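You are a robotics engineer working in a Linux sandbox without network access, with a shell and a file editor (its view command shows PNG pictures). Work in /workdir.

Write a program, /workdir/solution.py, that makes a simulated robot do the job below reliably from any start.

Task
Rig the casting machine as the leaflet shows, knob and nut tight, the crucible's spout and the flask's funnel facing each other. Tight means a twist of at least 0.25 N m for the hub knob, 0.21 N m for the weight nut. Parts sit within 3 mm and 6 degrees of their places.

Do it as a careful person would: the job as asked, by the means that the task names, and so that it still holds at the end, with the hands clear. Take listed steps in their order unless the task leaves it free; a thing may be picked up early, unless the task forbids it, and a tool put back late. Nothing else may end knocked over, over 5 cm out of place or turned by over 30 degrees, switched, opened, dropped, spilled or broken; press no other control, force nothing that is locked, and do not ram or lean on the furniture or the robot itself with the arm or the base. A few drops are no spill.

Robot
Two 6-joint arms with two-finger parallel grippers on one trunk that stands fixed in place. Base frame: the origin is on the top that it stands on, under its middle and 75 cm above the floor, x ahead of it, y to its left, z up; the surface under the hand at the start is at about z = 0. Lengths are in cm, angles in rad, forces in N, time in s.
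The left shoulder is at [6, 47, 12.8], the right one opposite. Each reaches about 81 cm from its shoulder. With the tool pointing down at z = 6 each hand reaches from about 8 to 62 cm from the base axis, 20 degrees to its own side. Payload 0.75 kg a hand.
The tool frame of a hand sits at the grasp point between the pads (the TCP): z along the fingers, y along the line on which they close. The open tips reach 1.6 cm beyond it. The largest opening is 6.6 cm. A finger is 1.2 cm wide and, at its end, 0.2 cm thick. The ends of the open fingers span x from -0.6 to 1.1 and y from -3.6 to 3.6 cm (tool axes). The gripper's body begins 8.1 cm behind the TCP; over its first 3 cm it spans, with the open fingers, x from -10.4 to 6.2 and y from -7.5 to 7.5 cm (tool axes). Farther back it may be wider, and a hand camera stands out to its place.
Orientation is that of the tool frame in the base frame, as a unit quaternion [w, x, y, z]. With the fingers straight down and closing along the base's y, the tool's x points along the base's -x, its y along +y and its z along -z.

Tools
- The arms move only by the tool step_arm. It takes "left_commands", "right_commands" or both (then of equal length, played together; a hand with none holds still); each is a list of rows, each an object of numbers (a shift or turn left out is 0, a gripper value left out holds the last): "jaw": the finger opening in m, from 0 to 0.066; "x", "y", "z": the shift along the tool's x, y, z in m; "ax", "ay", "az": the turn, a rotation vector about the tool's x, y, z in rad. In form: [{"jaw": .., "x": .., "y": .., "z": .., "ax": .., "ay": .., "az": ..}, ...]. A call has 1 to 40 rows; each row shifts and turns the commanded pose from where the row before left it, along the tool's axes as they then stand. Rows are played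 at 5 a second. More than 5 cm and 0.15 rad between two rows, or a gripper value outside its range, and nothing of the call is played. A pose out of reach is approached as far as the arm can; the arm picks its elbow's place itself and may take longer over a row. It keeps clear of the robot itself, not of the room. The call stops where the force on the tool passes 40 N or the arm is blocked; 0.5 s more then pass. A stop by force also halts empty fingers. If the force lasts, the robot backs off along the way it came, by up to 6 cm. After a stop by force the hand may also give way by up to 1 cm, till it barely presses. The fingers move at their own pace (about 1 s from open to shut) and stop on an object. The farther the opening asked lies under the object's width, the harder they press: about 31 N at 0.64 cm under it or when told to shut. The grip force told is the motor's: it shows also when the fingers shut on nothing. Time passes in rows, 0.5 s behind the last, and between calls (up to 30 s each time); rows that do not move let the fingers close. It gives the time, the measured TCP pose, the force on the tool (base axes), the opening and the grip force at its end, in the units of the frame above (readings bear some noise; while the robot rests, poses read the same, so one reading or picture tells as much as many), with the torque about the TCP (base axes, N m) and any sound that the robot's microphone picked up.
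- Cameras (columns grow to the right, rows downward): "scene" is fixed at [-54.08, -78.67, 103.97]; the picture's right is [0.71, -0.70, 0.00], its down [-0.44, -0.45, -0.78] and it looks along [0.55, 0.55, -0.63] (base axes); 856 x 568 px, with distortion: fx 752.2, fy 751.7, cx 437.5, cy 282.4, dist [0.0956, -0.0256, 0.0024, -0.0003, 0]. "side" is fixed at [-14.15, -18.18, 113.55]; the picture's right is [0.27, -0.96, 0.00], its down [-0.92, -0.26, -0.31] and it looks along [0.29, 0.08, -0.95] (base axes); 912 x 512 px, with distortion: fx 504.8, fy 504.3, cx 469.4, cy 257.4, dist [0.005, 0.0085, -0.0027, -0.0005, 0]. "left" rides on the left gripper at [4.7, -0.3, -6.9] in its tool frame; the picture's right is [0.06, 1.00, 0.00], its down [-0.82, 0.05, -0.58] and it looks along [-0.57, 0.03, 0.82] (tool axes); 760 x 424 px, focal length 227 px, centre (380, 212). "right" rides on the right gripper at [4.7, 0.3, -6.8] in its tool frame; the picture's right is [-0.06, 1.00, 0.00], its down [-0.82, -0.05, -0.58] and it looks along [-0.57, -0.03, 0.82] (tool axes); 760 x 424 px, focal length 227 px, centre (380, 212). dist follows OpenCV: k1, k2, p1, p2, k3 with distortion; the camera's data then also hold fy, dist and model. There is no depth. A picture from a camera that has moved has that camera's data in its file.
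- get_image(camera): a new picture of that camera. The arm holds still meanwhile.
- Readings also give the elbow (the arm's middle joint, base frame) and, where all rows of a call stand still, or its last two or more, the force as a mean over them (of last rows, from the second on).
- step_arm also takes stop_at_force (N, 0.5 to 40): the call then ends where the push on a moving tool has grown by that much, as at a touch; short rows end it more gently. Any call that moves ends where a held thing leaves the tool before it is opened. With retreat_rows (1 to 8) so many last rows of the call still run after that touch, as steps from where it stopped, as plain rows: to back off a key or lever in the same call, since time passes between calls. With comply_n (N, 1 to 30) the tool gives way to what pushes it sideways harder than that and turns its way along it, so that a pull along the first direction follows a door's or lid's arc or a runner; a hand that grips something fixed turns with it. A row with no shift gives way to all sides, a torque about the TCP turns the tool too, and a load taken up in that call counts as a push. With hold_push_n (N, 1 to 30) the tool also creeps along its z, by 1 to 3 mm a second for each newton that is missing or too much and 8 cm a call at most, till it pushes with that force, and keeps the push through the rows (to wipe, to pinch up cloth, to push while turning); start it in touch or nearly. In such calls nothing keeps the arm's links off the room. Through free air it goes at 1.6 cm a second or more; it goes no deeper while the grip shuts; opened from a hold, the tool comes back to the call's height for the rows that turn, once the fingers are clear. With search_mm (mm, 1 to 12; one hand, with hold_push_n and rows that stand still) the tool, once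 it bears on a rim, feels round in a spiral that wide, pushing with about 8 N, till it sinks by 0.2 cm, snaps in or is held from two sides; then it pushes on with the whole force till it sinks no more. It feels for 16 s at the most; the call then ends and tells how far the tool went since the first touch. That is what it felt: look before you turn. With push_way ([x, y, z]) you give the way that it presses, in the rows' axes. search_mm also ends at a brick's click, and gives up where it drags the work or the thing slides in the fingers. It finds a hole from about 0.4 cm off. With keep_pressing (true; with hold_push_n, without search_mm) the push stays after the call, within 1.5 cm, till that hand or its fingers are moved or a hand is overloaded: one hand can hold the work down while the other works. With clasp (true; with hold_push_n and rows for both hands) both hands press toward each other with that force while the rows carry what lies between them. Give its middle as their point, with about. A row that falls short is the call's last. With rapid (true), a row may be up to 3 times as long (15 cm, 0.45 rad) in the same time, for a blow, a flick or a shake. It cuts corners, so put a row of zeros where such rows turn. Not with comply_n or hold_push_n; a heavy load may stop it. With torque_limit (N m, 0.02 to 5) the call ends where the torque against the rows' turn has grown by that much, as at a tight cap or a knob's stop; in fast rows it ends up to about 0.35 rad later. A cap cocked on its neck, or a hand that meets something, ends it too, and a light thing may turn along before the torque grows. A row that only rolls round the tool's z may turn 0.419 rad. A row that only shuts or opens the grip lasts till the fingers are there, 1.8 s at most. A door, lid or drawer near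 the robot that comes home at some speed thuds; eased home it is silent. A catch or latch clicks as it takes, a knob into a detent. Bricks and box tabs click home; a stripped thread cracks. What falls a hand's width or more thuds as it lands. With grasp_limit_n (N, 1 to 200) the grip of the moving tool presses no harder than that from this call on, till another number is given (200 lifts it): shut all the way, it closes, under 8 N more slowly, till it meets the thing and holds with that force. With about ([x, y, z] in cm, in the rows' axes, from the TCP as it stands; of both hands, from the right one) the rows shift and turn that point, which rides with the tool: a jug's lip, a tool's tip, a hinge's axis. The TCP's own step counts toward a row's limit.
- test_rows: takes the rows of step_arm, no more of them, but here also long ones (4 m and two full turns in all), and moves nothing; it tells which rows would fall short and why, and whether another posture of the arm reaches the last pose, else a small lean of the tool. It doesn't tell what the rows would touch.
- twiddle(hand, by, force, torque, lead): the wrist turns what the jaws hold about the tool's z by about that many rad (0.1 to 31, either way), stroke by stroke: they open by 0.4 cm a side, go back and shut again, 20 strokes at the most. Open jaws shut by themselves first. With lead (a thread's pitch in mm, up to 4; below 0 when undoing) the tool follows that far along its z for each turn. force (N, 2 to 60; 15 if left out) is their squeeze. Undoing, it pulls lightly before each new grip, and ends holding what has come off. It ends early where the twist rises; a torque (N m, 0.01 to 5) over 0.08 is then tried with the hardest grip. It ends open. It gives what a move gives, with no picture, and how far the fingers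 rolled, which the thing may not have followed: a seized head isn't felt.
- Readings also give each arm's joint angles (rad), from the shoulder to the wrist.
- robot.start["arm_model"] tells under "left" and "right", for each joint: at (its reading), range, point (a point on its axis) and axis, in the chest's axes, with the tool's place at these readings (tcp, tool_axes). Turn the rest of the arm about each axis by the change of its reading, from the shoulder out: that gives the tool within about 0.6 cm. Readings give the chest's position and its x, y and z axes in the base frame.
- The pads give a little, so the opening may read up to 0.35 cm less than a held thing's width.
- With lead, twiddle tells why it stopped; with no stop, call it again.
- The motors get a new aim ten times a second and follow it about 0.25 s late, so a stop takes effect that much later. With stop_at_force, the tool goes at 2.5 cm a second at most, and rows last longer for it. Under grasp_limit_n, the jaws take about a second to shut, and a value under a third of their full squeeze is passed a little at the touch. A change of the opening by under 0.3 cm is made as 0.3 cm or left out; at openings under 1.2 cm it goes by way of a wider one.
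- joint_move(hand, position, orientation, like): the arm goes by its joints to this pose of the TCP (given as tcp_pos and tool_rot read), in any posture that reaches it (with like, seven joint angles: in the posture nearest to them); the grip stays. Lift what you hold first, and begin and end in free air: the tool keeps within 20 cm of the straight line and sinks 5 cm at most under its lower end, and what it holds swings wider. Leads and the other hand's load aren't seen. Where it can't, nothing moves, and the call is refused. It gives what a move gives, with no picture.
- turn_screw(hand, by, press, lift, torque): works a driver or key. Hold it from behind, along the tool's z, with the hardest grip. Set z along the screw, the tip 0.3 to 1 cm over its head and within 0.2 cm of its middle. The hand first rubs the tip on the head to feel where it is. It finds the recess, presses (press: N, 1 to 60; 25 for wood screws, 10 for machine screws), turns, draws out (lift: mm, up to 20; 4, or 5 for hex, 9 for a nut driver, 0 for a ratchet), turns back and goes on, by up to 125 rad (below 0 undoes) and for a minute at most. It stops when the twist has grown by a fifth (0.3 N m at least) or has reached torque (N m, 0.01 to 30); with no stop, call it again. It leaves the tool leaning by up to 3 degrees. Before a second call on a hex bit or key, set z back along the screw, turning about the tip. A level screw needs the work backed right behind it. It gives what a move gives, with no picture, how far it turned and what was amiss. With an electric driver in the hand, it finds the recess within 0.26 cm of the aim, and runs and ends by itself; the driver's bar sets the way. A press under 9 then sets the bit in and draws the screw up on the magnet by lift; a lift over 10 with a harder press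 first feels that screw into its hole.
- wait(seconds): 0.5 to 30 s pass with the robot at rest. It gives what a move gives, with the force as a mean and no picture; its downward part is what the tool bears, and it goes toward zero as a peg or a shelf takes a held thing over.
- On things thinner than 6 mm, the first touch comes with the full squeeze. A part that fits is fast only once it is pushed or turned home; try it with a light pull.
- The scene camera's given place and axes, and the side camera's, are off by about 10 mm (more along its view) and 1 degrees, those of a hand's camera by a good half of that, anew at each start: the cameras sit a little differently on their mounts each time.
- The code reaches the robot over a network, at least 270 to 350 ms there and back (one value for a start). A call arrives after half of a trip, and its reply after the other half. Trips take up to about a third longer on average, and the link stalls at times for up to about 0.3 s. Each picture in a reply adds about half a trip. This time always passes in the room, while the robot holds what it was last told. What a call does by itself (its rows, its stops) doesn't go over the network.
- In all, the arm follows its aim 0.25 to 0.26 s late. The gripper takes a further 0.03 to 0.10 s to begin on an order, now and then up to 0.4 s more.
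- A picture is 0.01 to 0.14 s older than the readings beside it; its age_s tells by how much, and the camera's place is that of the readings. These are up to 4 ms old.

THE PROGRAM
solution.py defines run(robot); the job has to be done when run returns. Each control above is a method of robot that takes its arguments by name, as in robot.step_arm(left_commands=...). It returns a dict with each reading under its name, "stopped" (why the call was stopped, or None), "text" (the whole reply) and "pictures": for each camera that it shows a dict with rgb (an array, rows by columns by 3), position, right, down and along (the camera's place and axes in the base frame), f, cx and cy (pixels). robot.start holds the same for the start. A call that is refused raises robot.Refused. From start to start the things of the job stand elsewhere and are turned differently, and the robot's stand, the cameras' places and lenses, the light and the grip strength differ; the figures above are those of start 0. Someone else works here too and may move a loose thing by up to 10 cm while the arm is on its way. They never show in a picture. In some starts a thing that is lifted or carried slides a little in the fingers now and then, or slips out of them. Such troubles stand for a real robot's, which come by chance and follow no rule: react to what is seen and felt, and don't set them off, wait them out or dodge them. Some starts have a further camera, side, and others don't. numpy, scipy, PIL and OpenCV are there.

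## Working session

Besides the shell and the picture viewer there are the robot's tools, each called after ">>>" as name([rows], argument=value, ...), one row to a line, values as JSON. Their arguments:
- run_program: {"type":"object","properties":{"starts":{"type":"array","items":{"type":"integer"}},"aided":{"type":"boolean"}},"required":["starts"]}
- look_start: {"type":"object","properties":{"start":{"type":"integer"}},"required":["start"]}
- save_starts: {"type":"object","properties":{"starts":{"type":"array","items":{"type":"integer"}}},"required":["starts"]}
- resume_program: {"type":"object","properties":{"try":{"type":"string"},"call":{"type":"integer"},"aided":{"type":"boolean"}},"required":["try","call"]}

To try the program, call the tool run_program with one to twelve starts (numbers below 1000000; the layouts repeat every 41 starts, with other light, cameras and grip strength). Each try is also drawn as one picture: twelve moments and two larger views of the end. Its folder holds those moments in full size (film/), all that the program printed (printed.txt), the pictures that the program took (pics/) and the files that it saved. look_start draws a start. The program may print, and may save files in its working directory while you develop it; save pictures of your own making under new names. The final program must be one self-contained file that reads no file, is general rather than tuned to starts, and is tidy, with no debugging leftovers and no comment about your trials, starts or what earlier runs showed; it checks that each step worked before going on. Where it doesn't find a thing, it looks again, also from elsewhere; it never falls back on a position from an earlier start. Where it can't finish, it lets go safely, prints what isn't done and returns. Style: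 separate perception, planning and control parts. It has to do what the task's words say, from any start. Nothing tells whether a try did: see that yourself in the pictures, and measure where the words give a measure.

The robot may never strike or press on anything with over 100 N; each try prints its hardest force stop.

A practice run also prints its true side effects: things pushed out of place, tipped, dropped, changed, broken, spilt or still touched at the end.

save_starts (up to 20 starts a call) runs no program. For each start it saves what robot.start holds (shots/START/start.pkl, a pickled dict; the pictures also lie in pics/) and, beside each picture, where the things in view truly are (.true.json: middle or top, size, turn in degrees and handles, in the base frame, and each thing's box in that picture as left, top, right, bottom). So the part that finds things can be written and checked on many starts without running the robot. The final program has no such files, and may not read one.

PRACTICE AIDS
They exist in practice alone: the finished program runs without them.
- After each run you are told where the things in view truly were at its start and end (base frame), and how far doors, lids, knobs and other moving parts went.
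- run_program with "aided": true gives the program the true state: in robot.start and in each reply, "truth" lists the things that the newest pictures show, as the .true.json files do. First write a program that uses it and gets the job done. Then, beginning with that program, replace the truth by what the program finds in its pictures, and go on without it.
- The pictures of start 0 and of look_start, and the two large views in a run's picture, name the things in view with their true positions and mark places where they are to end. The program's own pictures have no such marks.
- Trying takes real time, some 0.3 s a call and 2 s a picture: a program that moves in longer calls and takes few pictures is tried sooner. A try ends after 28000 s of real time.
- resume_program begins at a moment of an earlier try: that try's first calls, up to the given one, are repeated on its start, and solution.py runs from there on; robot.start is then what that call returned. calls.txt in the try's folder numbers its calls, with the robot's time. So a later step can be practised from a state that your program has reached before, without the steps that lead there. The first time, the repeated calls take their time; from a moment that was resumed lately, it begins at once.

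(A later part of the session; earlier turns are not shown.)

>>> run_program(starts=[102,103,108,109,110,111,112,113], aided=true)

```text
start 102: the program ran to its end; ended at 2191 s after 895 calls; force stops 0; side effects: none; picture: runs/040_start102/film.png
truly, at the start (base frame, cm): casting arm middle [15.0, -4.3, 4.7], turned -80.0 degrees; thick washer middle [53.2, 26.6, 0.4], turned -49.0 degrees; counterweight middle [31.3, 22.6, 1.7], turned 95.0 degrees; counterweight middle [37.6, 38.6, 0.7], turned -70.0 degrees; counterweight middle [40.8, 12.4, 0.7], turned 158.0 degrees; stop rod middle [40.5, 32.0, 6.0], turned -90.0 degrees; flask cradle middle [35.1, -36.2, 1.4], turned -126.0 degrees; plaster flask middle [38.2, -21.5, 2.5], turned 131.0 degrees; crucible carriage middle [32.8, -12.0, 0.9], turned -27.0 degrees; crucible middle [8.4, -27.5, 1.9], turned -124.0 degrees; hub knob middle [30.1, 14.4, 1.1], turned -33.0 degrees; weight nut middle [41.8, 5.2, 0.8], turned -173.0 degrees; flask chock middle [29.5, -23.0, 1.2], turned -90.0 degrees; arm rest middle [16.3, -7.6, 0.6], turned -104.0 degrees; casting machine leaflet middle [56.5, 0.5, 13.3], turned -89.0 degrees; stepped stick middle [32.0, -51.5, 8.0], turned -90.0 degrees
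truly, at the end (base frame, cm): casting arm middle [32.5, -0.3, 9.9], turned -90.0 degrees; thick washer middle [32.5, 1.5, 7.8], turned -47.0 degrees; counterweight middle [32.5, 13.1, 9.5], turned 78.0 degrees; counterweight middle [32.6, 13.0, 10.9], turned -110.0 degrees; counterweight middle [32.5, 13.0, 8.1], turned 105.0 degrees; stop rod middle [28.9, -3.7, 5.8], turned -110.0 degrees; flask cradle middle [32.5, -12.6, 8.7], turned -90.0 degrees; plaster flask middle [32.5, -12.6, 11.0], turned -90.0 degrees; crucible carriage middle [32.4, -5.7, 8.3], turned 90.0 degrees; crucible middle [32.4, -6.3, 10.1], turned -90.0 degrees; hub knob middle [32.5, 1.5, 9.3], turned 178.0 degrees; weight nut middle [32.6, 13.0, 12.4], turned -14.0 degrees; stepped stick middle [32.0, -51.5, 8.0], turned -90.0 degrees; end knob middle [24.5, -51.5, 2.0], turned -90.0 degrees; stick board middle [28.5, -51.5, 1.0], turned -90.0 degrees; weight board middle [30.4, 28.6, 1.5], turned -90.0 degrees
The machine is rigged.
calls 895 cpu 70 MB 264

start 103: the program ran to its end; ended at 3532 s after 1304 calls; force stops 0; side effects: none; picture: runs/040_start103/film.png
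truly, at the start (base frame, cm): casting arm middle [13.1, 1.8, 3.7], turned 76.0 degrees; thick washer middle [25.7, 21.7, 0.4], turned 108.0 degrees; counterweight middle [41.7, 23.3, 0.7], turned 147.0 degrees; counterweight middle [35.9, 41.2, 1.7], turned -29.0 degrees; counterweight middle [44.6, -2.0, 0.7], turned 160.0 degrees; stop rod middle [43.9, 38.6, 6.0], turned -103.0 degrees; flask cradle middle [39.8, -33.8, 1.4], turned 12.0 degrees; plaster flask middle [29.2, -32.1, 2.5], turned 115.0 degrees; crucible carriage middle [26.1, -18.4, 0.9], turned 136.0 degrees; crucible middle [35.6, -8.8, 1.9], turned 47.0 degrees; hub knob middle [54.8, 35.7, 1.1], turned 171.0 degrees; weight nut middle [32.4, 13.1, 1.2], turned -102.0 degrees; flask chock middle [34.5, -18.0, 1.2], turned -90.0 degrees; arm rest middle [23.0, 6.5, 0.6], turned -90.0 degrees; weight board middle [33.3, 37.5, 1.5], turned -103.0 degrees; casting machine leaflet middle [61.9, 6.5, 13.3], turned -90.0 degrees
truly, at the end (base frame, cm): casting arm middle [37.5, 4.7, 9.9], turned -91.0 degrees; thick washer middle [37.5, 6.5, 7.8], turned -171.0 degrees; counterweight middle [37.7, 18.0, 10.9], turned 127.0 degrees; counterweight middle [37.7, 18.0, 8.1], turned 38.0 degrees; counterweight middle [37.6, 18.0, 9.5], turned -143.0 degrees; stop rod middle [33.9, 1.3, 5.8], turned -114.0 degrees; flask cradle middle [37.4, -7.6, 8.8], turned 89.0 degrees; plaster flask middle [37.4, -7.6, 11.0], turned -91.0 degrees; crucible carriage middle [37.5, -0.6, 8.3], turned -91.0 degrees; crucible middle [37.4, -1.3, 10.2], turned -91.0 degrees; hub knob middle [37.5, 6.5, 9.3], turned 102.0 degrees; weight nut middle [37.6, 18.0, 12.4], turned 89.0 degrees; stepped stick middle [37.0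, -46.5, 8.0], turned -90.0 degrees; end knob middle [29.5, -46.5, 2.0], turned -90.0 degrees; stick board middle [33.5, -46.5, 1.0], turned -90.0 degrees; weight board middle [33.0, 37.4, 1.5], turned -104.0 degrees
Trouble: the left arm was held up (stopped in row 5 (left hand): the held thing left the tool; the commanded pose is now the measured one)
Trouble: the fingers do not get down to the hub knob
Trouble: the fingers do not get down to the hub knob
Trouble: the fingers do not get down to the hub knob
The machine is rigged.
calls 1304 cpu 238 MB 322

start 108: the program ran to its end; ended at 2027 s after 871 calls; force stops 0; side effects: none; picture: runs/040_start108/film.png
truly, at the start (base frame, cm): casting arm middle [12.9, 4.0, 3.7], turned 82.0 degrees; thick washer middle [29.0, 43.6, 0.4], turned 177.0 degrees; counterweight middle [14.4, 26.0, 0.7], turned 76.0 degrees; counterweight middle [47.8, 8.9, 0.7], turned -24.0 degrees; counterweight middle [22.4, 33.2, 1.7], turned 179.0 degrees; stop rod middle [44.3, 36.5, 6.0], turned -84.0 degrees; flask cradle middle [34.3, -9.3, 1.4], turned -151.0 degrees; plaster flask middle [17.7, -27.6, 2.5], turned -65.0 degrees; crucible carriage middle [38.9, -35.7, 0.9], turned 86.0 degrees; crucible middle [24.9, -15.5, 1.9], turned -152.0 degrees; hub knob middle [46.6, 29.6, 2.1], turned 118.0 degrees; weight nut middle [40.2, 16.8, 0.8], turned 82.0 degrees; flask chock middle [34.5, -18.0, 1.2], turned -90.0 degrees; arm rest middle [23.0, 6.5, 0.6], turned -90.0 degrees; weight board middle [34.7, 31.9, 1.5], turned -84.0 degrees; casting machine leaflet middle [61.9, 6.5, 13.3], turned -90.0 degrees
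truly, at the end (base frame, cm): casting arm middle [37.5, 4.7, 9.9], turned -90.0 degrees; thick washer middle [37.5, 6.5, 7.8], turned 3.0 degrees; counterweight middle [37.5, 18.0, 9.5], turned 83.0 degrees; counterweight middle [37.5, 18.0, 10.9], turned 105.0 degrees; counterweight middle [37.5, 18.0, 8.1], turned 152.0 degrees; stop rod middle [33.9, 1.3, 5.8], turned -6.0 degrees; flask cradle middle [37.6, -7.6, 8.7], turned 91.0 degrees; plaster flask middle [37.6, -7.7, 11.0], turned -89.0 degrees; crucible carriage middle [37.5, -0.6, 8.3], turned -90.0 degrees; crucible middle [37.5, -1.3, 10.1], turned -90.0 degrees; hub knob middle [37.5, 6.5, 9.3], turned 176.0 degrees; weight nut middle [37.5, 18.0, 12.4], turned 93.0 degrees; stepped stick middle [37.0, -46.5, 8.0], turned -90.0 degrees; end knob middle [29.5, -46.5, 2.0], turned -90.0 degrees; stick board middle [33.5, -46.5, 1.0], turned -90.0 degrees; weight board middle [34.7, 31.9, 1.5], turned -84.0 degrees
The machine is rigged.
calls 871 cpu 73 MB 273

start 109: the program ran to its end; ended at 2138 s after 945 calls; force stops 0; side effects: none; picture: runs/040_start109/film.png
truly, at the start (base frame, cm): casting arm middle [22.9, 0.6, 4.9], turned -89.0 degrees; thick washer middle [12.5, -2.5, 0.4], turned -122.0 degrees; counterweight middle [35.4, 46.3, 0.7], turned 169.0 degrees; counterweight middle [46.8, 6.9, 0.7], turned 37.0 degrees; counterweight middle [27.3, 27.5, 1.7], turned 63.0 degrees; stop rod middle [46.7, 33.3, 6.0], turned -87.0 degrees; flask cradle middle [31.0, -8.0, 1.4], turned -145.0 degrees; plaster flask middle [49.5, -9.1, 2.5], turned 63.0 degrees; crucible carriage middle [40.7, -31.4, 0.9], turned 92.0 degrees; crucible middle [6.3, -15.2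, 1.9], turned -48.0 degrees; hub knob middle [33.5, 16.1, 1.1], turned 100.0 degrees; weight nut middle [55.7, 41.2, 0.8], turned 137.0 degrees; flask chock middle [34.5, -23.0, 1.2], turned -90.0 degrees; arm rest middle [22.9, 0.6, 0.6], turned -89.0 degrees; weight board middle [36.9, 29.2, 1.5], turned -87.0 degrees; casting machine leaflet middle [61.9, 1.5, 13.3], turned -90.0 degrees
truly, at the end (base frame, cm): casting arm middle [37.6, -0.3, 9.9], turned -89.0 degrees; thick washer middle [37.5, 1.6, 7.8], turned 144.0 degrees; counterweight middle [37.4, 13.0, 8.1], turned -156.0 degrees; counterweight middle [37.3, 13.0, 10.9], turned 28.0 degrees; counterweight middle [37.4, 13.0, 9.5], turned -2.0 degrees; stop rod middle [33.9, -3.7, 5.8], turned -9.0 degrees; flask cradle middle [37.8, -12.6, 8.8], turned 91.0 degrees; plaster flask middle [37.8, -12.7, 11.0], turned -89.0 degrees; crucible carriage middle [37.6, -5.7, 8.3], turned -89.0 degrees; crucible middle [37.6, -6.4, 10.1], turned -90.0 degrees; hub knob middle [37.5, 1.5, 9.3], turned -124.0 degrees; weight nut middle [37.3, 13.0, 12.4], turned 75.0 degrees; stepped stick middle [37.0, -51.5, 8.0], turned -90.0 degrees; end knob middle [29.5, -51.5, 2.0], turned -90.0 degrees; stick board middle [33.5, -51.5, 1.0], turned -90.0 degrees; weight board middle [36.9, 29.2, 1.5], turned -87.0 degrees
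The machine is rigged.
calls 945 cpu 65 MB 265

start 110: the program ran to its end; ended at 2138 s after 943 calls; force stops 0; side effects: none; picture: runs/040_start110/film.png
truly, at the start (base frame, cm): casting arm middle [18.0, 1.5, 4.9], turned -90.0 degrees; thick washer middle [30.0, 30.9, 1.4], turned 164.0 degrees; counterweight middle [29.9, 17.3, 0.7], turned 7.0 degrees; counterweight middle [8.7, 14.4, 0.7], turned 18.0 degrees; counterweight middle [21.0, 29.6, 1.7], turned 5.0 degrees; stop rod middle [43.0, 36.4, 6.0], turned -88.0 degrees; flask cradle middle [9.3, -7.2, 1.4], turned -168.0 degrees; plaster flask middle [34.6, -13.1, 2.5], turned -78.0 degrees; crucible carriage middle [3.2, -25.5, 0.9], turned -48.0 degrees; crucible middle [20.8, -23.0, 1.9], turned 67.0 degrees; hub knob middle [39.9, 13.9, 1.1], turned 164.0 degrees; weight nut middle [2.2, 12.5, 0.8], turned -34.0 degrees; flask chock middle [29.5, -23.0, 1.2], turned -90.0 degrees; casting machine leaflet middle [56.9, 1.5, 13.3], turned -90.0 degrees; arm rest middle [18.0, 1.5, 0.6], turned -90.0 degrees; weight board middle [33.2, 32.6, 1.5], turned -88.0 degrees
truly, at the end (base frame, cm): casting arm middle [32.5, -0.3, 9.9], turned -90.0 degrees; thick washer middle [32.5, 1.5, 7.8], turned -40.0 degrees; counterweight middle [32.6, 13.0, 9.5], turned 22.0 degrees; counterweight middle [32.6, 13.0, 10.9], turned 112.0 degrees; counterweight middle [32.5, 13.1, 8.1], turned 113.0 degrees; stop rod middle [28.9, -3.7, 5.8], turned 47.0 degrees; flask cradle middle [32.6, -12.6, 8.8], turned -90.0 degrees; plaster flask middle [32.6, -12.8, 11.0], turned -90.0 degrees; crucible carriage middle [32.5, -5.6, 8.3], turned 90.0 degrees; crucible middle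 [32.5, -6.3, 10.1], turned -90.0 degrees; hub knob middle [32.5, 1.5, 9.3], turned 56.0 degrees; weight nut middle [32.5, 13.0, 12.4], turned -178.0 degrees; stepped stick middle [32.0, -51.5, 8.0], turned -90.0 degrees; end knob middle [24.5, -51.5, 2.0], turned -90.0 degrees; stick board middle [28.5, -51.5, 1.0], turned -90.0 degrees; weight board middle [33.1, 32.6, 1.5], turned -88.0 degrees
Trouble: the left arm does not reach that far
The machine is rigged.
calls 943 cpu 66 MB 263

start 111: the program ran to its end; ended at 2017 s after 864 calls; force stops 0; side effects: none; picture: runs/040_start111/film.png
truly, at the start (base frame, cm): casting arm middle [24.7, 27.8, 4.9], turned -73.0 degrees; thick washer middle [35.2, 39.6, 0.4], turned 172.0 degrees; counterweight middle [16.4, 59.1, 0.7], turned 31.0 degrees; counterweight middle [53.6, 54.1, 0.7], turned 164.0 degrees; counterweight middle [29.9, 69.1, 0.7], turned 94.0 degrees; stop rod middle [45.5, 57.0, 6.0], turned -90.0 degrees; flask cradle middle [10.0, -9.5, 1.4], turned 98.0 degrees; plaster flask middle [42.5, 3.9, 2.5], turned 142.0 degrees; crucible carriage middle [17.6, 5.4, 0.9], turned -32.0 degrees; crucible middle [35.3, -15.4, 1.9], turned -115.0 degrees; hub knob middle [38.8, 69.7, 1.1], turned 36.0 degrees; weight nut middle [29.6, 58.2, 1.8], turned -14.0 degrees; weight board middle [35.5, 53.5, 1.5], turned -90.0 degrees; stepped stick middle [37.0, -26.5, 8.0], turned -90.0 degrees; arm rest middle [24.7, 27.8, 0.6], turned -73.0 degrees; end knob middle [29.5, -26.5, 2.0], turned -90.0 degrees
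truly, at the end (base frame, cm): casting arm middle [37.5, 24.7, 9.9], turned -90.0 degrees; thick washer middle [37.5, 26.5, 7.8], turned 172.0 degrees; counterweight middle [37.5, 38.0, 10.9], turned 115.0 degrees; counterweight middle [37.6, 38.0, 9.5], turned 83.0 degrees; counterweight middle [37.7, 38.0, 8.1], turned 102.0 degrees; stop rod middle [33.9, 21.3, 5.8], turned -128.0 degrees; flask cradle middle [37.5, 12.2, 8.8], turned -91.0 degrees; plaster flask middle [37.5, 12.2, 11.0], turned -91.0 degrees; crucible carriage middle [37.5, 19.2, 8.3], turned 90.0 degrees; crucible middle [37.5, 18.5, 10.1], turned -91.0 degrees; hub knob middle [37.5, 26.5, 9.3], turned -64.0 degrees; weight nut middle [37.6, 38.0, 12.4], turned -76.0 degrees; weight board middle [35.5, 53.4, 1.5], turned -90.0 degrees; stepped stick middle [37.0, -26.5, 8.0], turned -90.0 degrees; end knob middle [29.5, -26.5, 2.0], turned -90.0 degrees; arm rest middle [24.7, 27.8, 0.6], turned -73.0 degrees
The machine is rigged.
calls 864 cpu 67 MB 269

start 112: the program ran to its end; ended at 1996 s after 876 calls; force stops 0; side effects: none; picture: runs/040_start112/film.png
truly, at the start (base frame, cm): casting arm middle [12.2, 5.7, 4.3], turned 81.0 degrees; thick washer middle [35.5, 32.4, 1.4], turned -160.0 degrees; counterweight middle [42.9, 34.6, 1.7], turned -169.0 degrees; counterweight middle [28.7, 22.3, 0.7], turned -155.0 degrees; counterweight middle [53.7, 42.2, 0.7], turned 170.0 degrees; stop rod middle [40.5, 42.0, 6.0], turned -90.0 degrees; flask cradle middle [17.8, -20.0, 1.4], turned -103.0 degrees; plaster flask middle [38.4, 20.5, 2.5], turned 145.0 degrees; crucible carriage middle [28.9, -21.3, 0.9], turned 99.0 degrees; crucible middle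 [48.9, -17.0, 1.9], turned 22.0 degrees; hub knob middle [14.0, 28.2, 1.1], turned 95.0 degrees; weight nut middle [30.3, 51.1, 0.8], turned -119.0 degrees; flask chock middle [29.5, -13.0, 1.2], turned -90.0 degrees; arm rest middle [14.3, 10.5, 0.6], turned -80.0 degrees; casting machine leaflet middle [56.9, 11.5, 13.3], turned -90.0 degrees; weight board middle [30.5, 38.5, 1.5], turned -90.0 degrees
truly, at the end (base frame, cm): casting arm middle [32.5, 9.7, 9.9], turned -90.0 degrees; thick washer middle [32.5, 11.5, 7.8], turned -68.0 degrees; counterweight middle [32.5, 23.0, 9.5], turned 144.0 degrees; counterweight middle [32.5, 23.0, 10.9], turned 68.0 degrees; counterweight middle [32.5, 23.0, 8.1], turned 67.0 degrees; stop rod middle [28.9, 6.2, 5.8], turned -127.0 degrees; flask cradle middle [32.5, -2.6, 8.8], turned -89.0 degrees; plaster flask middle [32.5, -2.6, 11.0], turned -89.0 degrees; crucible carriage middle [32.5, 4.4, 8.3], turned 90.0 degrees; crucible middle [32.5, 3.7, 10.2], turned -90.0 degrees; hub knob middle [32.5, 11.5, 9.3], turned 88.0 degrees; weight nut middle [32.5, 23.0, 12.4], turned 3.0 degrees; stepped stick middle [32.0, -41.5, 8.0], turned -90.0 degrees; end knob middle [24.5, -41.5, 2.0], turned -90.0 degrees; stick board middle [28.5, -41.5, 1.0], turned -90.0 degrees; weight board middle [30.4, 38.5, 1.5], turned -90.0 degrees
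Trouble: the machine does not show
The machine is rigged.
calls 876 cpu 73 MB 269

start 113: the program ran to its end; ended at 458 s after 147 calls; force stops 0; side effects: none; picture: runs/040_start113/film.png
truly, at the start (base frame, cm): casting arm middle [18.4, -15.5, 3.7], turned -179.0 degrees; thick washer middle [30.0, -6.4, 0.4], turned 55.0 degrees; counterweight middle [10.6, 16.8, 0.7], turned -155.0 degrees; counterweight middle [44.9, 12.7, 0.7], turned 9.0 degrees; counterweight middle [45.9, 23.5, 1.7], turned 78.0 degrees; stop rod middle [44.2, 32.9, 6.0], turned -83.0 degrees; flask cradle middle [44.3, -23.0, 1.4], turned -123.0 degrees; plaster flask middle [8.9, -25.7, 2.5], turned 36.0 degrees; crucible carriage middle [23.7, -30.6, 0.9], turned 6.0 degrees; crucible middle [43.2, -6.9, 1.9], turned -165.0 degrees; hub knob middle [35.9, 47.3, 1.1], turned 94.0 degrees; weight nut middle [15.1, 31.1, 0.8], turned 66.0 degrees; flask chock middle [34.5, -23.0, 1.2], turned -90.0 degrees; arm rest middle [23.0, 1.5, 0.6], turned -90.0 degrees; weight board middle [34.7, 28.2, 1.5], turned -83.0 degrees; casting machine leaflet middle [60.1, -1.7, 13.3], turned -90.0 degrees
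truly, at the end (base frame, cm): casting arm middle [22.8, -62.0, 3.7], turned -90.0 degrees; thick washer middle [30.0, -6.4, 0.4], turned 55.0 degrees; counterweight middle [10.6, 16.8, 0.7], turned -155.0 degrees; counterweight middle [57.5, 31.2, 0.7], turned 51.0 degrees; counterweight middle [45.9, 23.5, 1.7], turned 78.0 degrees; stop rod middle [44.2, 32.9, 6.0], turned -83.0 degrees; flask cradle middle [44.3, -23.0, 1.4], turned -123.0 degrees; plaster flask middle [8.9, -25.7, 2.5], turned 36.0 degrees; crucible carriage middle [23.7, -30.6, 0.9], turned 6.0 degrees; crucible middle [53.4, -32.9, 1.9], turned 3.0 degrees; hub knob middle [35.9, 47.3, 1.1], turned 94.0 degrees; weight nut middle [15.1, 31.1, 0.8], turned 66.0 degrees; stepped stick middle [37.0, -51.5, 8.0], turned -90.0 degrees; end knob middle [29.5, -51.5, 2.0], turned -90.0 degrees; stick board middle [33.5, -51.5, 1.0], turned -90.0 degrees; weight board middle [34.7, 28.2, 1.5], turned -83.0 degrees
Trouble: the fingers do not get down to the casting arm
Trouble: the fingers do not get down to the casting arm
Trouble: the fingers do not get down to the casting arm
Trouble: the fingers do not get down to the casting arm
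Trouble: the fingers do not get down to the casting arm
Trouble: the fingers do not get down to the casting arm
Trouble: the fingers do not get down to the casting arm
Trouble: the fingers do not get down to the casting arm
Trouble: the fingers do not get down to the casting arm
Not mounted: casting arm, washer, hub knob, weight, weight, weight, weight nut, carriage, cradle, flask, crucible, stop rod
calls 147 cpu 50 MB 274
```

```bash
cd /workdir; ls; ls src; wc -l src/*.py
```

```text
alltruth.py
ask
build.py
cal0.py
cal1.py
cal2.py
cal3.py
crop.py
dbg.py
dims.py
hm.py
jl.py
lagplot.py
lg.sh
lib.py
lint.py
mont.py
multifit.py
near.py
off.py
offdet.py
offplan.py
offscene.py
old
parts0.py
pics
pv.py
py
replay.py
runs
shots
sm.sh
solution.py
src
srv.py
start0
sub.py
tr.py
x3.py
x4.py
x5.py
x6.py
x7.py
x_dev.py
x_ledge.py
x_log.py
x_rod.py
xl.py
a_head.py
b1_shape.py
b2_kinematics.py
c_models.py
d_view.py
e_scene.py
f_find.py
g_track.py
l_plan.py
p_arm.py
q_hand.py
r_job.py
   115 src/a_head.py
   143 src/b1_shape.py
    96 src/b2_kinematics.py
   209 src/c_models.py
   371 src/d_view.py
    36 src/e_scene.py
   329 src/f_find.py
   106 src/g_track.py
   498 src/l_plan.py
   157 src/p_arm.py
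   301 src/q_hand.py
   243 src/r_job.py
  2604 total
```

```bash
cd /workdir; cat runs/040_start113/log.txt | cut -c1-220 | head -120
```

```text
[0] route 0.00 12 [ 28. -45.  30.]
[1] route 0.00 6 [33. 22. 24.]
[3] route 0.00 5 [35. 26. 23.]
[5] route 0.00 20 [30. 10. 23.]
[7] route 0.00 9 [30. 30. 24.]
[9] route 0.00 16 [25. 12. 24.]
[11] route 0.00 5 [17. 20. 23.]
[13] route 0.00 47 [31. 30. 24.]
[16] route 0.00 7 [32. 46. 24.]
[18] route 0.00 17 [28. 45. 30.]
[19] route 0.00 10 [ 33. -22.  24.]
[21] route 0.00 5 [ 35. -26.  23.]
[23] route 0.00 20 [ 30. -10.  23.]
[25] route 0.00 8 [ 30. -30.  24.]
[27] route 0.00 16 [ 25. -12.  24.]
[29] route 0.00 5 [ 17. -20.  23.]
[31] route 0.00 47 [ 31. -30.  24.]
[34] route 0.00 7 [ 32. -46.  24.]
[36]   turn [17, -5]
[36]   turn [17, -5]
[36]   turn [31, -6, -9, -8, -10, -8, -11, -6, -6, 0, -2, -3, -1, -3, -6, -7, -4, -2, -3, -2, -4, -4, -5, -7]
[36]   turn [26, -7]
[36]   turn [38, -9, -8, -9, -9, -9, -8, -7, -2, 0, -4, 0, -1, -3, -6, -7, -4, -6, -4, -1, -4, -5, -5, -7]
[36] missing []
[36]   rescue weight 9.5 5.7 weight
[36] ===== casting arm : weight cost 5.7 (0, 2, 10) None [57.5  31.5  -0.05] [44.89 12.54 -0.02] tilt 0.01
[36] route 0.00 17 [ 28. -45.  30.]
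[37] route 0.00 34 [42.27 12.99  9.1 ]
[39]   loose weight sup 0.89 cov 0.97 n 142 [-0.4  0.2  0.5 -0.  -0.   0. ]
[41]   loose weight sup 0.74 cov 0.97 n 170 [ 0.1 -0.   0.5 -0.4  0.3 -0.4]
[42] at grasp [ 0.6  0.6 -0.3  0.4  0.2  0.2] gap 5.81/0 F [-1.9  1.6  0.5] Tz 0.02 j5 -2.37
[43] closed gap 4.22/22 F [-1.6  1.5  0. ] Tz 0.01 j5 -2.37
[45]   held sup 0.76 n 146 [ 0.4 -0.2  0.1  0.2 -0.7  0.1] moved 0.76 n 145 [ 0.3 -0.2  0.1  0.4 -1.  -0.1]
[45] route 0.29 20 [56.93 31.14  3.8 ]
[47]   held sup 0.67 n 146 [-0.2 -0.1  0.1  0.  -0.5  0. ] moved 0.73 n 146 [-1.  -0.2  0.7  0.7 -3.4  0.5]
[49]   press 0.40 behind -0.18 [-0.9  0.  -5.8  0.   0.3 -0.1] gap 4.22/22 F [-0.2 -0.2 -0.9] Tz 0.02 j5 -2.07
[50]   press 0.80 behind 0.15 [-0.1 -0.6 -6.5 -0.1  0.  -0.1] gap 4.22/22 F [-0.5  0.5  1.6] Tz -0.03 j5 -2.07
[51]   press 1.20 behind 0.52 [ 1.  -0.9 -6.8 -0.2 -0.3 -0.1] gap 4.22/22 F [-3.2  1.   6.3] Tz 0.01 j5 -2.06
[54]   rescue crucible 5.3 4.0 crucible
[54] ===== casting arm : crucible cost 4.0 (1, 0, 0) None [ 52.5 -33.5   0. ] [43.8  -6.9  -0.13] tilt 0.00
[54] route 0.05 34 [28. 45. 30.]
[55] route 0.00 33 [43.43 -6.99 11.47]
[57]   loose crucible sup 0.81 cov 1.00 n 288 [ 0.1  0.1  1.   0.   0.5 -0.1]
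[57]   turn [12, -4, -4, -5, -5, -5, -5, -6, -6, -7, -9, -9, -10, -16, -11, -3, -5, -2, -2, -1, -4, -3, -3, -3]
[59]   loose crucible sup 0.76 cov 1.00 n 355 [ 0.  -0.3 -0.1  0.  -0.3 -0. ]
[59]   turn [14, -4, -5, -5, -6, -3, -8, -7, -9, -11, -12, -12, -13, -14, -13, -3, -7, -2, -5, 0, -4, -3, -3, 0]
[60] at grasp [-0.6 -0.3  1.4  0.1 -0.1  0.1] gap 6.12/0 F [0.2 0.2 0.5] Tz 0.06 j5 -2.63
[61] closed gap 4.33/15 F [-0.8 -2.1  1.3] Tz 0.04 j5 -2.63
[63]   held sup 0.37 n 359 [ 1.  -3.1 -1.8  2.8  0.6  1.2] moved 0.36 n 336 [-10.2  -1.6   6.1  -0.4  -9.5   1.1]
[63] route 0.24 40 [ 52.97 -33.37   6.08]
[66]   held sup 0.39 n 358 [ 0.  -0.8 -0.3  0.9 -0.1 -0.5] moved 0.45 n 362 [ 0.4 -0.8 -1.1 -0.8 -1.4 -1.9]
[68]   press 0.40 behind -0.05 [ 0.5  1.  -4.5  0.1  0.   0. ] gap 4.33/15 F [0.4 0.1 0.2] Tz -0.03 j5 0.16
[69]   press 0.80 behind -0.02 [-0.1  2.  -8.2  0.5 -0.   0.1] gap 4.33/15 F [0.8 0.3 4. ] Tz -0.02 j5 0.15
[70]   press 1.20 behind 0.31 [ 0.5  2.7 -8.9  0.6 -0.3  0.2] gap 4.33/14 F [ 0.2 -0.3  6.7] Tz 0.00 j5 0.15
[73] ===== casting arm : casting arm cost 2.5 (1, 0, 0) 0.0 None [ 20.11 -15.62  -0.07] tilt 0.00
[73] route 0.00 35 [ 16.76 -15.66   9.23]
[75]   loose casting arm sup 0.86 cov 0.98 n 406 [-0.4  0.4  0.5  0.1 -0.1  0. ]
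[77]   loose casting arm sup 0.83 cov 0.98 n 350 [-0.2  0.1 -0.   0.1  0.1 -0.1]
[78] at grasp [-0.   1.5  6.4  0.3 -0.1 -0.2] gap 4.67/0 F [ 0.3 -6.  16.4] Tz 0.03 j5 -1.95
[78] TROUBLE the fingers do not get down to the casting arm ['gap 6.61/0 F [ 1.3 -0.4  1. ] Tz -0.08 j5 0.14', 'gap 4.67/0 F [ 0.3 -6.  16.4] Tz 0.03 j5 -1.95']
[79] ===== casting arm : casting arm cost 2.9 (1, 0, 12) 0.0 None [ 20.04 -15.58  -0.02] tilt 0.00
[79] route 0.00 30 [ 17.4  -15.64   9.28]
[81]   loose casting arm sup 0.85 cov 0.99 n 343 [ 0.2 -0.9 -0.2 -0.1  0.  -0. ]
[83]   loose casting arm sup 0.87 cov 0.98 n 346 [-0.1  0.4  0.4  0.   0.   0. ]
[84] at grasp [ 0.9 -0.2  6.4  0.2 -0.2  0.4] gap 4.94/3 F [-1.7 -5.4 24.8] Tz 0.03 j5 1.14
[84] TROUBLE the fingers do not get down to the casting arm ['gap 6.61/0 F [ 1.3 -0.4  1. ] Tz -0.08 j5 0.14', 'gap 4.94/3 F [-1.7 -5.4 24.8] Tz 0.03 j5 1.14']
[85] ===== casting arm : casting arm cost 5.7 (1, 0, 0) 0.0 None [ 20.06 -15.62  -0.  ] tilt 0.00
[85] route 0.08 30 [ 16.72 -15.68   9.3 ]
[87]   loose casting arm sup 0.84 cov 0.98 n 405 [-0.1  0.3 -0.2 -0.  -0.2 -0.1]
[89]   loose casting arm sup 0.84 cov 0.98 n 351 [0.  0.1 0.  0.1 0.2 0. ]
[90] at grasp [ 0.9 -0.3  5.9  0.5 -0.2 -0.1] gap 4.67/0 F [-1.4 -6.2 17.5] Tz -0.03 j5 -1.96
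[90] TROUBLE the fingers do not get down to the casting arm ['gap 6.61/0 F [ 1.3 -0.4  1. ] Tz -0.08 j5 0.14', 'gap 4.67/0 F [-1.4 -6.2 17.5] Tz -0.03 j5 -1.96']
[91] ===== casting arm : casting arm cost 6.4 (1, 0, 12) 0.0 None [ 20.05 -15.58  -0.02] tilt 0.00
[91] route 0.00 30 [ 17.41 -15.65   9.28]
[93]   loose casting arm sup 0.86 cov 0.98 n 346 [ 0.1 -0.5 -0.1  0.1  0.   0. ]
[95]   loose casting arm sup 0.88 cov 0.97 n 347 [ 0.2  0.2 -0.  -0.2 -0.  -0. ]
[96] at grasp [ 0.9  0.5  6.2 -0.  -0.1  0.1] gap 4.94/2 F [-0.8 -4.7 21.6] Tz -0.02 j5 1.14
[96] TROUBLE the fingers do not get down to the casting arm ['gap 6.61/0 F [ 1.3 -0.4  1. ] Tz -0.08 j5 0.14', 'gap 4.94/2 F [-0.8 -4.7 21.6] Tz -0.02 j5 1.14']
[97] ===== casting arm : casting arm cost 9.6 (1, 0, 0) 0.0 None [ 20.08 -15.61  -0.03] tilt 0.00
[97] route 0.03 30 [ 16.74 -15.68   9.27]
[99]   loose casting arm sup 0.86 cov 0.98 n 403 [ 0.   0.1  0.1 -0.1 -0.2  0.1]
[101]   loose casting arm sup 0.84 cov 0.98 n 349 [-0.4  0.   0.3  0.   0.2 -0.1]
[102] at grasp [ 1.6  0.6  5.8 -0.  -0.3  0.3] gap 4.71/0 F [ 0.4 -5.2 16.1] Tz 0.05 j5 -1.96
[102] TROUBLE the fingers do not get down to the casting arm ['gap 6.61/0 F [ 1.3 -0.4  1. ] Tz -0.08 j5 0.14', 'gap 4.71/0 F [ 0.4 -5.2 16.1] Tz 0.05 j5 -1.96']
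[103] ===== casting arm : casting arm cost 10.3 (1, 0, 12) 0.0 None [ 20.04 -15.6    0.01] tilt 0.00
[103] route 0.00 30 [ 17.4  -15.66   9.31]
[105]   loose casting arm sup 0.86 cov 0.97 n 348 [ 0.3 -0.3 -0.3 -0.  -0.   0.1]
[107]   loose casting arm sup 0.87 cov 0.97 n 345 [ 0.1  0.   0.  -0.   0.  -0. ]
[108] at grasp [ 0.8 -0.3  6.5  0.1  0.  -0. ] gap 4.94/2 F [ 0.1 -4.3 19.6] Tz 0.01 j5 1.14
[108] TROUBLE the fingers do not get down to the casting arm ['gap 6.61/0 F [ 1.3 -0.4  1. ] Tz -0.08 j5 0.14', 'gap 4.94/2 F [ 0.1 -4.3 19.6] Tz 0.01 j5 1.14']
[109] ===== casting arm : casting arm cost 12.5 (1, 3, 0) None [ 22.5 -60.5   0. ] [ 20.07 -15.63  -0.02] tilt 0.00
[109] route 0.00 35 [ 20.91 -15.64   8.63]
[111]   loose casting arm sup 0.83 cov 0.97 n 352 [-1.2 -0.  -0.1 -0.   0.1 -0. ]
[113]   loose casting arm sup 0.84 cov 0.98 n 353 [-0.1  0.2  0.3  0.2  0.   0. ]
[114] at grasp [ 2.   0.5  4.3  0.1 -0.1 -0. ] gap 4.86/1 F [ 3.6 -0.4 12.5] Tz 0.05 j5 -2.45
[115] closed gap 3.61/22 F [ 2.6 -4.3 13.9] Tz 0.03 j5 -2.45
[117]   held sup 0.46 n 295 [-0.2 -2.3 -1.1  0.7  0.7 -0.1] moved 0.44 n 311 [-6.6 -1.4 10.1  0.4 -1.3  0.4]
[117] route 0.48 84 [ 22.82 -62.97   4.42]
[121]   held sup 0.76 n 297 [-0.1 -0.5  0.1 -0.3  0.4 -0.8] moved 0.78 n 297 [-0.7 -0.5  0.5 -0.3  0.4 -0.8]
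[123]   press 0.40 behind 0.02 [-0.   0.4 -3.8 -0.1  0.   0.2] gap 3.57/22 F [ 0.3 -0.1 -3.3] Tz -0.03 j5 1.86
[124]   press 0.80 behind 0.19 [ 0.  -0.5 -6.1 -0.4 -0.1  0. ] gap 3.57/22 F [-1.   2.9  5.5] Tz -0.11 j5 1.89
[127] ===== casting arm : casting arm cost 7.4 (1, 1, 12) 0.0 None [ 22.51 -60.5    0.03] tilt 0.01
[127] route 0.48 43 [ 22.46 -65.41   9.25]
[130]   loose casting arm sup 0.93 cov 1.00 n 326 [-0.   1.  -0.2 -0.3  0.4  0.2]
[132]   loose casting arm sup 0.90 cov 1.00 n 328 [ 0.3 -0.   0.1 -0.   0.1 -0.1]
[133] at grasp [ 0.8 -1.8  4.6 -0.2 -0.1  0.3] gap 4.71/0 F [-2.6  0.  22.7] Tz -0.02 j5 -2.64
[133] TROUBLE the fingers do not get down to the casting arm ['gap 6.61/0 F [ 1.3 -0.4  1. ] Tz -0.08 j5 0.14', 'gap 4.71/0 F [-2.6  0.  22.7] Tz -0.02 j5 -2.64']
[134] ===== casting arm : casting arm cost 7.1 (1, 2, 0) 0.0 None [ 22.54 -60.4    0.02] tilt 0.01
[134] route 0.02 31 [ 22.57 -65.94   9.09]
[136]   loose casting arm sup 0.77 cov 0.97 n 423 [-0.5 -0.  -0.3  0.2  0.  -0.1]
[138]   loose casting arm sup 0.81 cov 0.98 n 338 [-0.3  0.1 -0.1 -0.1 -0.   0. ]
[139] at grasp [-0.3 -1.5  6.9 -0.7 -0.1 -0.4] gap 4.86/2 F [-3.8  0.2 26.8] Tz -0.05 j5 0.46
[139] TROUBLE the fingers do not get down to the casting arm ['gap 6.61/0 F [ 1.3 -0.4  1. ] Tz -0.08 j5 0.14', 'gap 4.86/2 F [-3.8  0.2 26.8] Tz -0.05 j5 0.46']
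[140] ===== casting arm : casting arm cost 11.3 (1, 2, 0) 0.0 None [ 22.47 -60.39  -0.02] tilt 0.00
[140] route 0.00 2 [ 22.5  -65.94   9.05]
[142]   loose casting arm sup 0.78 cov 0.97 n 424 [ 0.1 -0.1  0.2  0.  -0.1  0.1]
[144]   loose casting arm sup 0.80 cov 0.97 n 337 [ 0.1  0.4 -0.  -0.1 -0.2  0. ]
[145] at grasp [-1.  -2.9  6.8 -0.2  0.2 -0.3] gap 4.86/2 F [-3.3  0.6 28.3] Tz -0.04 j5 0.44
[145] TROUBLE the fingers do not get down to the casting arm ['gap 6.61/0 F [ 1.3 -0.4  1. ] Tz -0.08 j5 0.14', 'gap 4.86/2 F [-3.3  0.6 28.3] Tz -0.04 j5 0.44']
[146] route 0.00 21 [ 28. -45.  30.]
```

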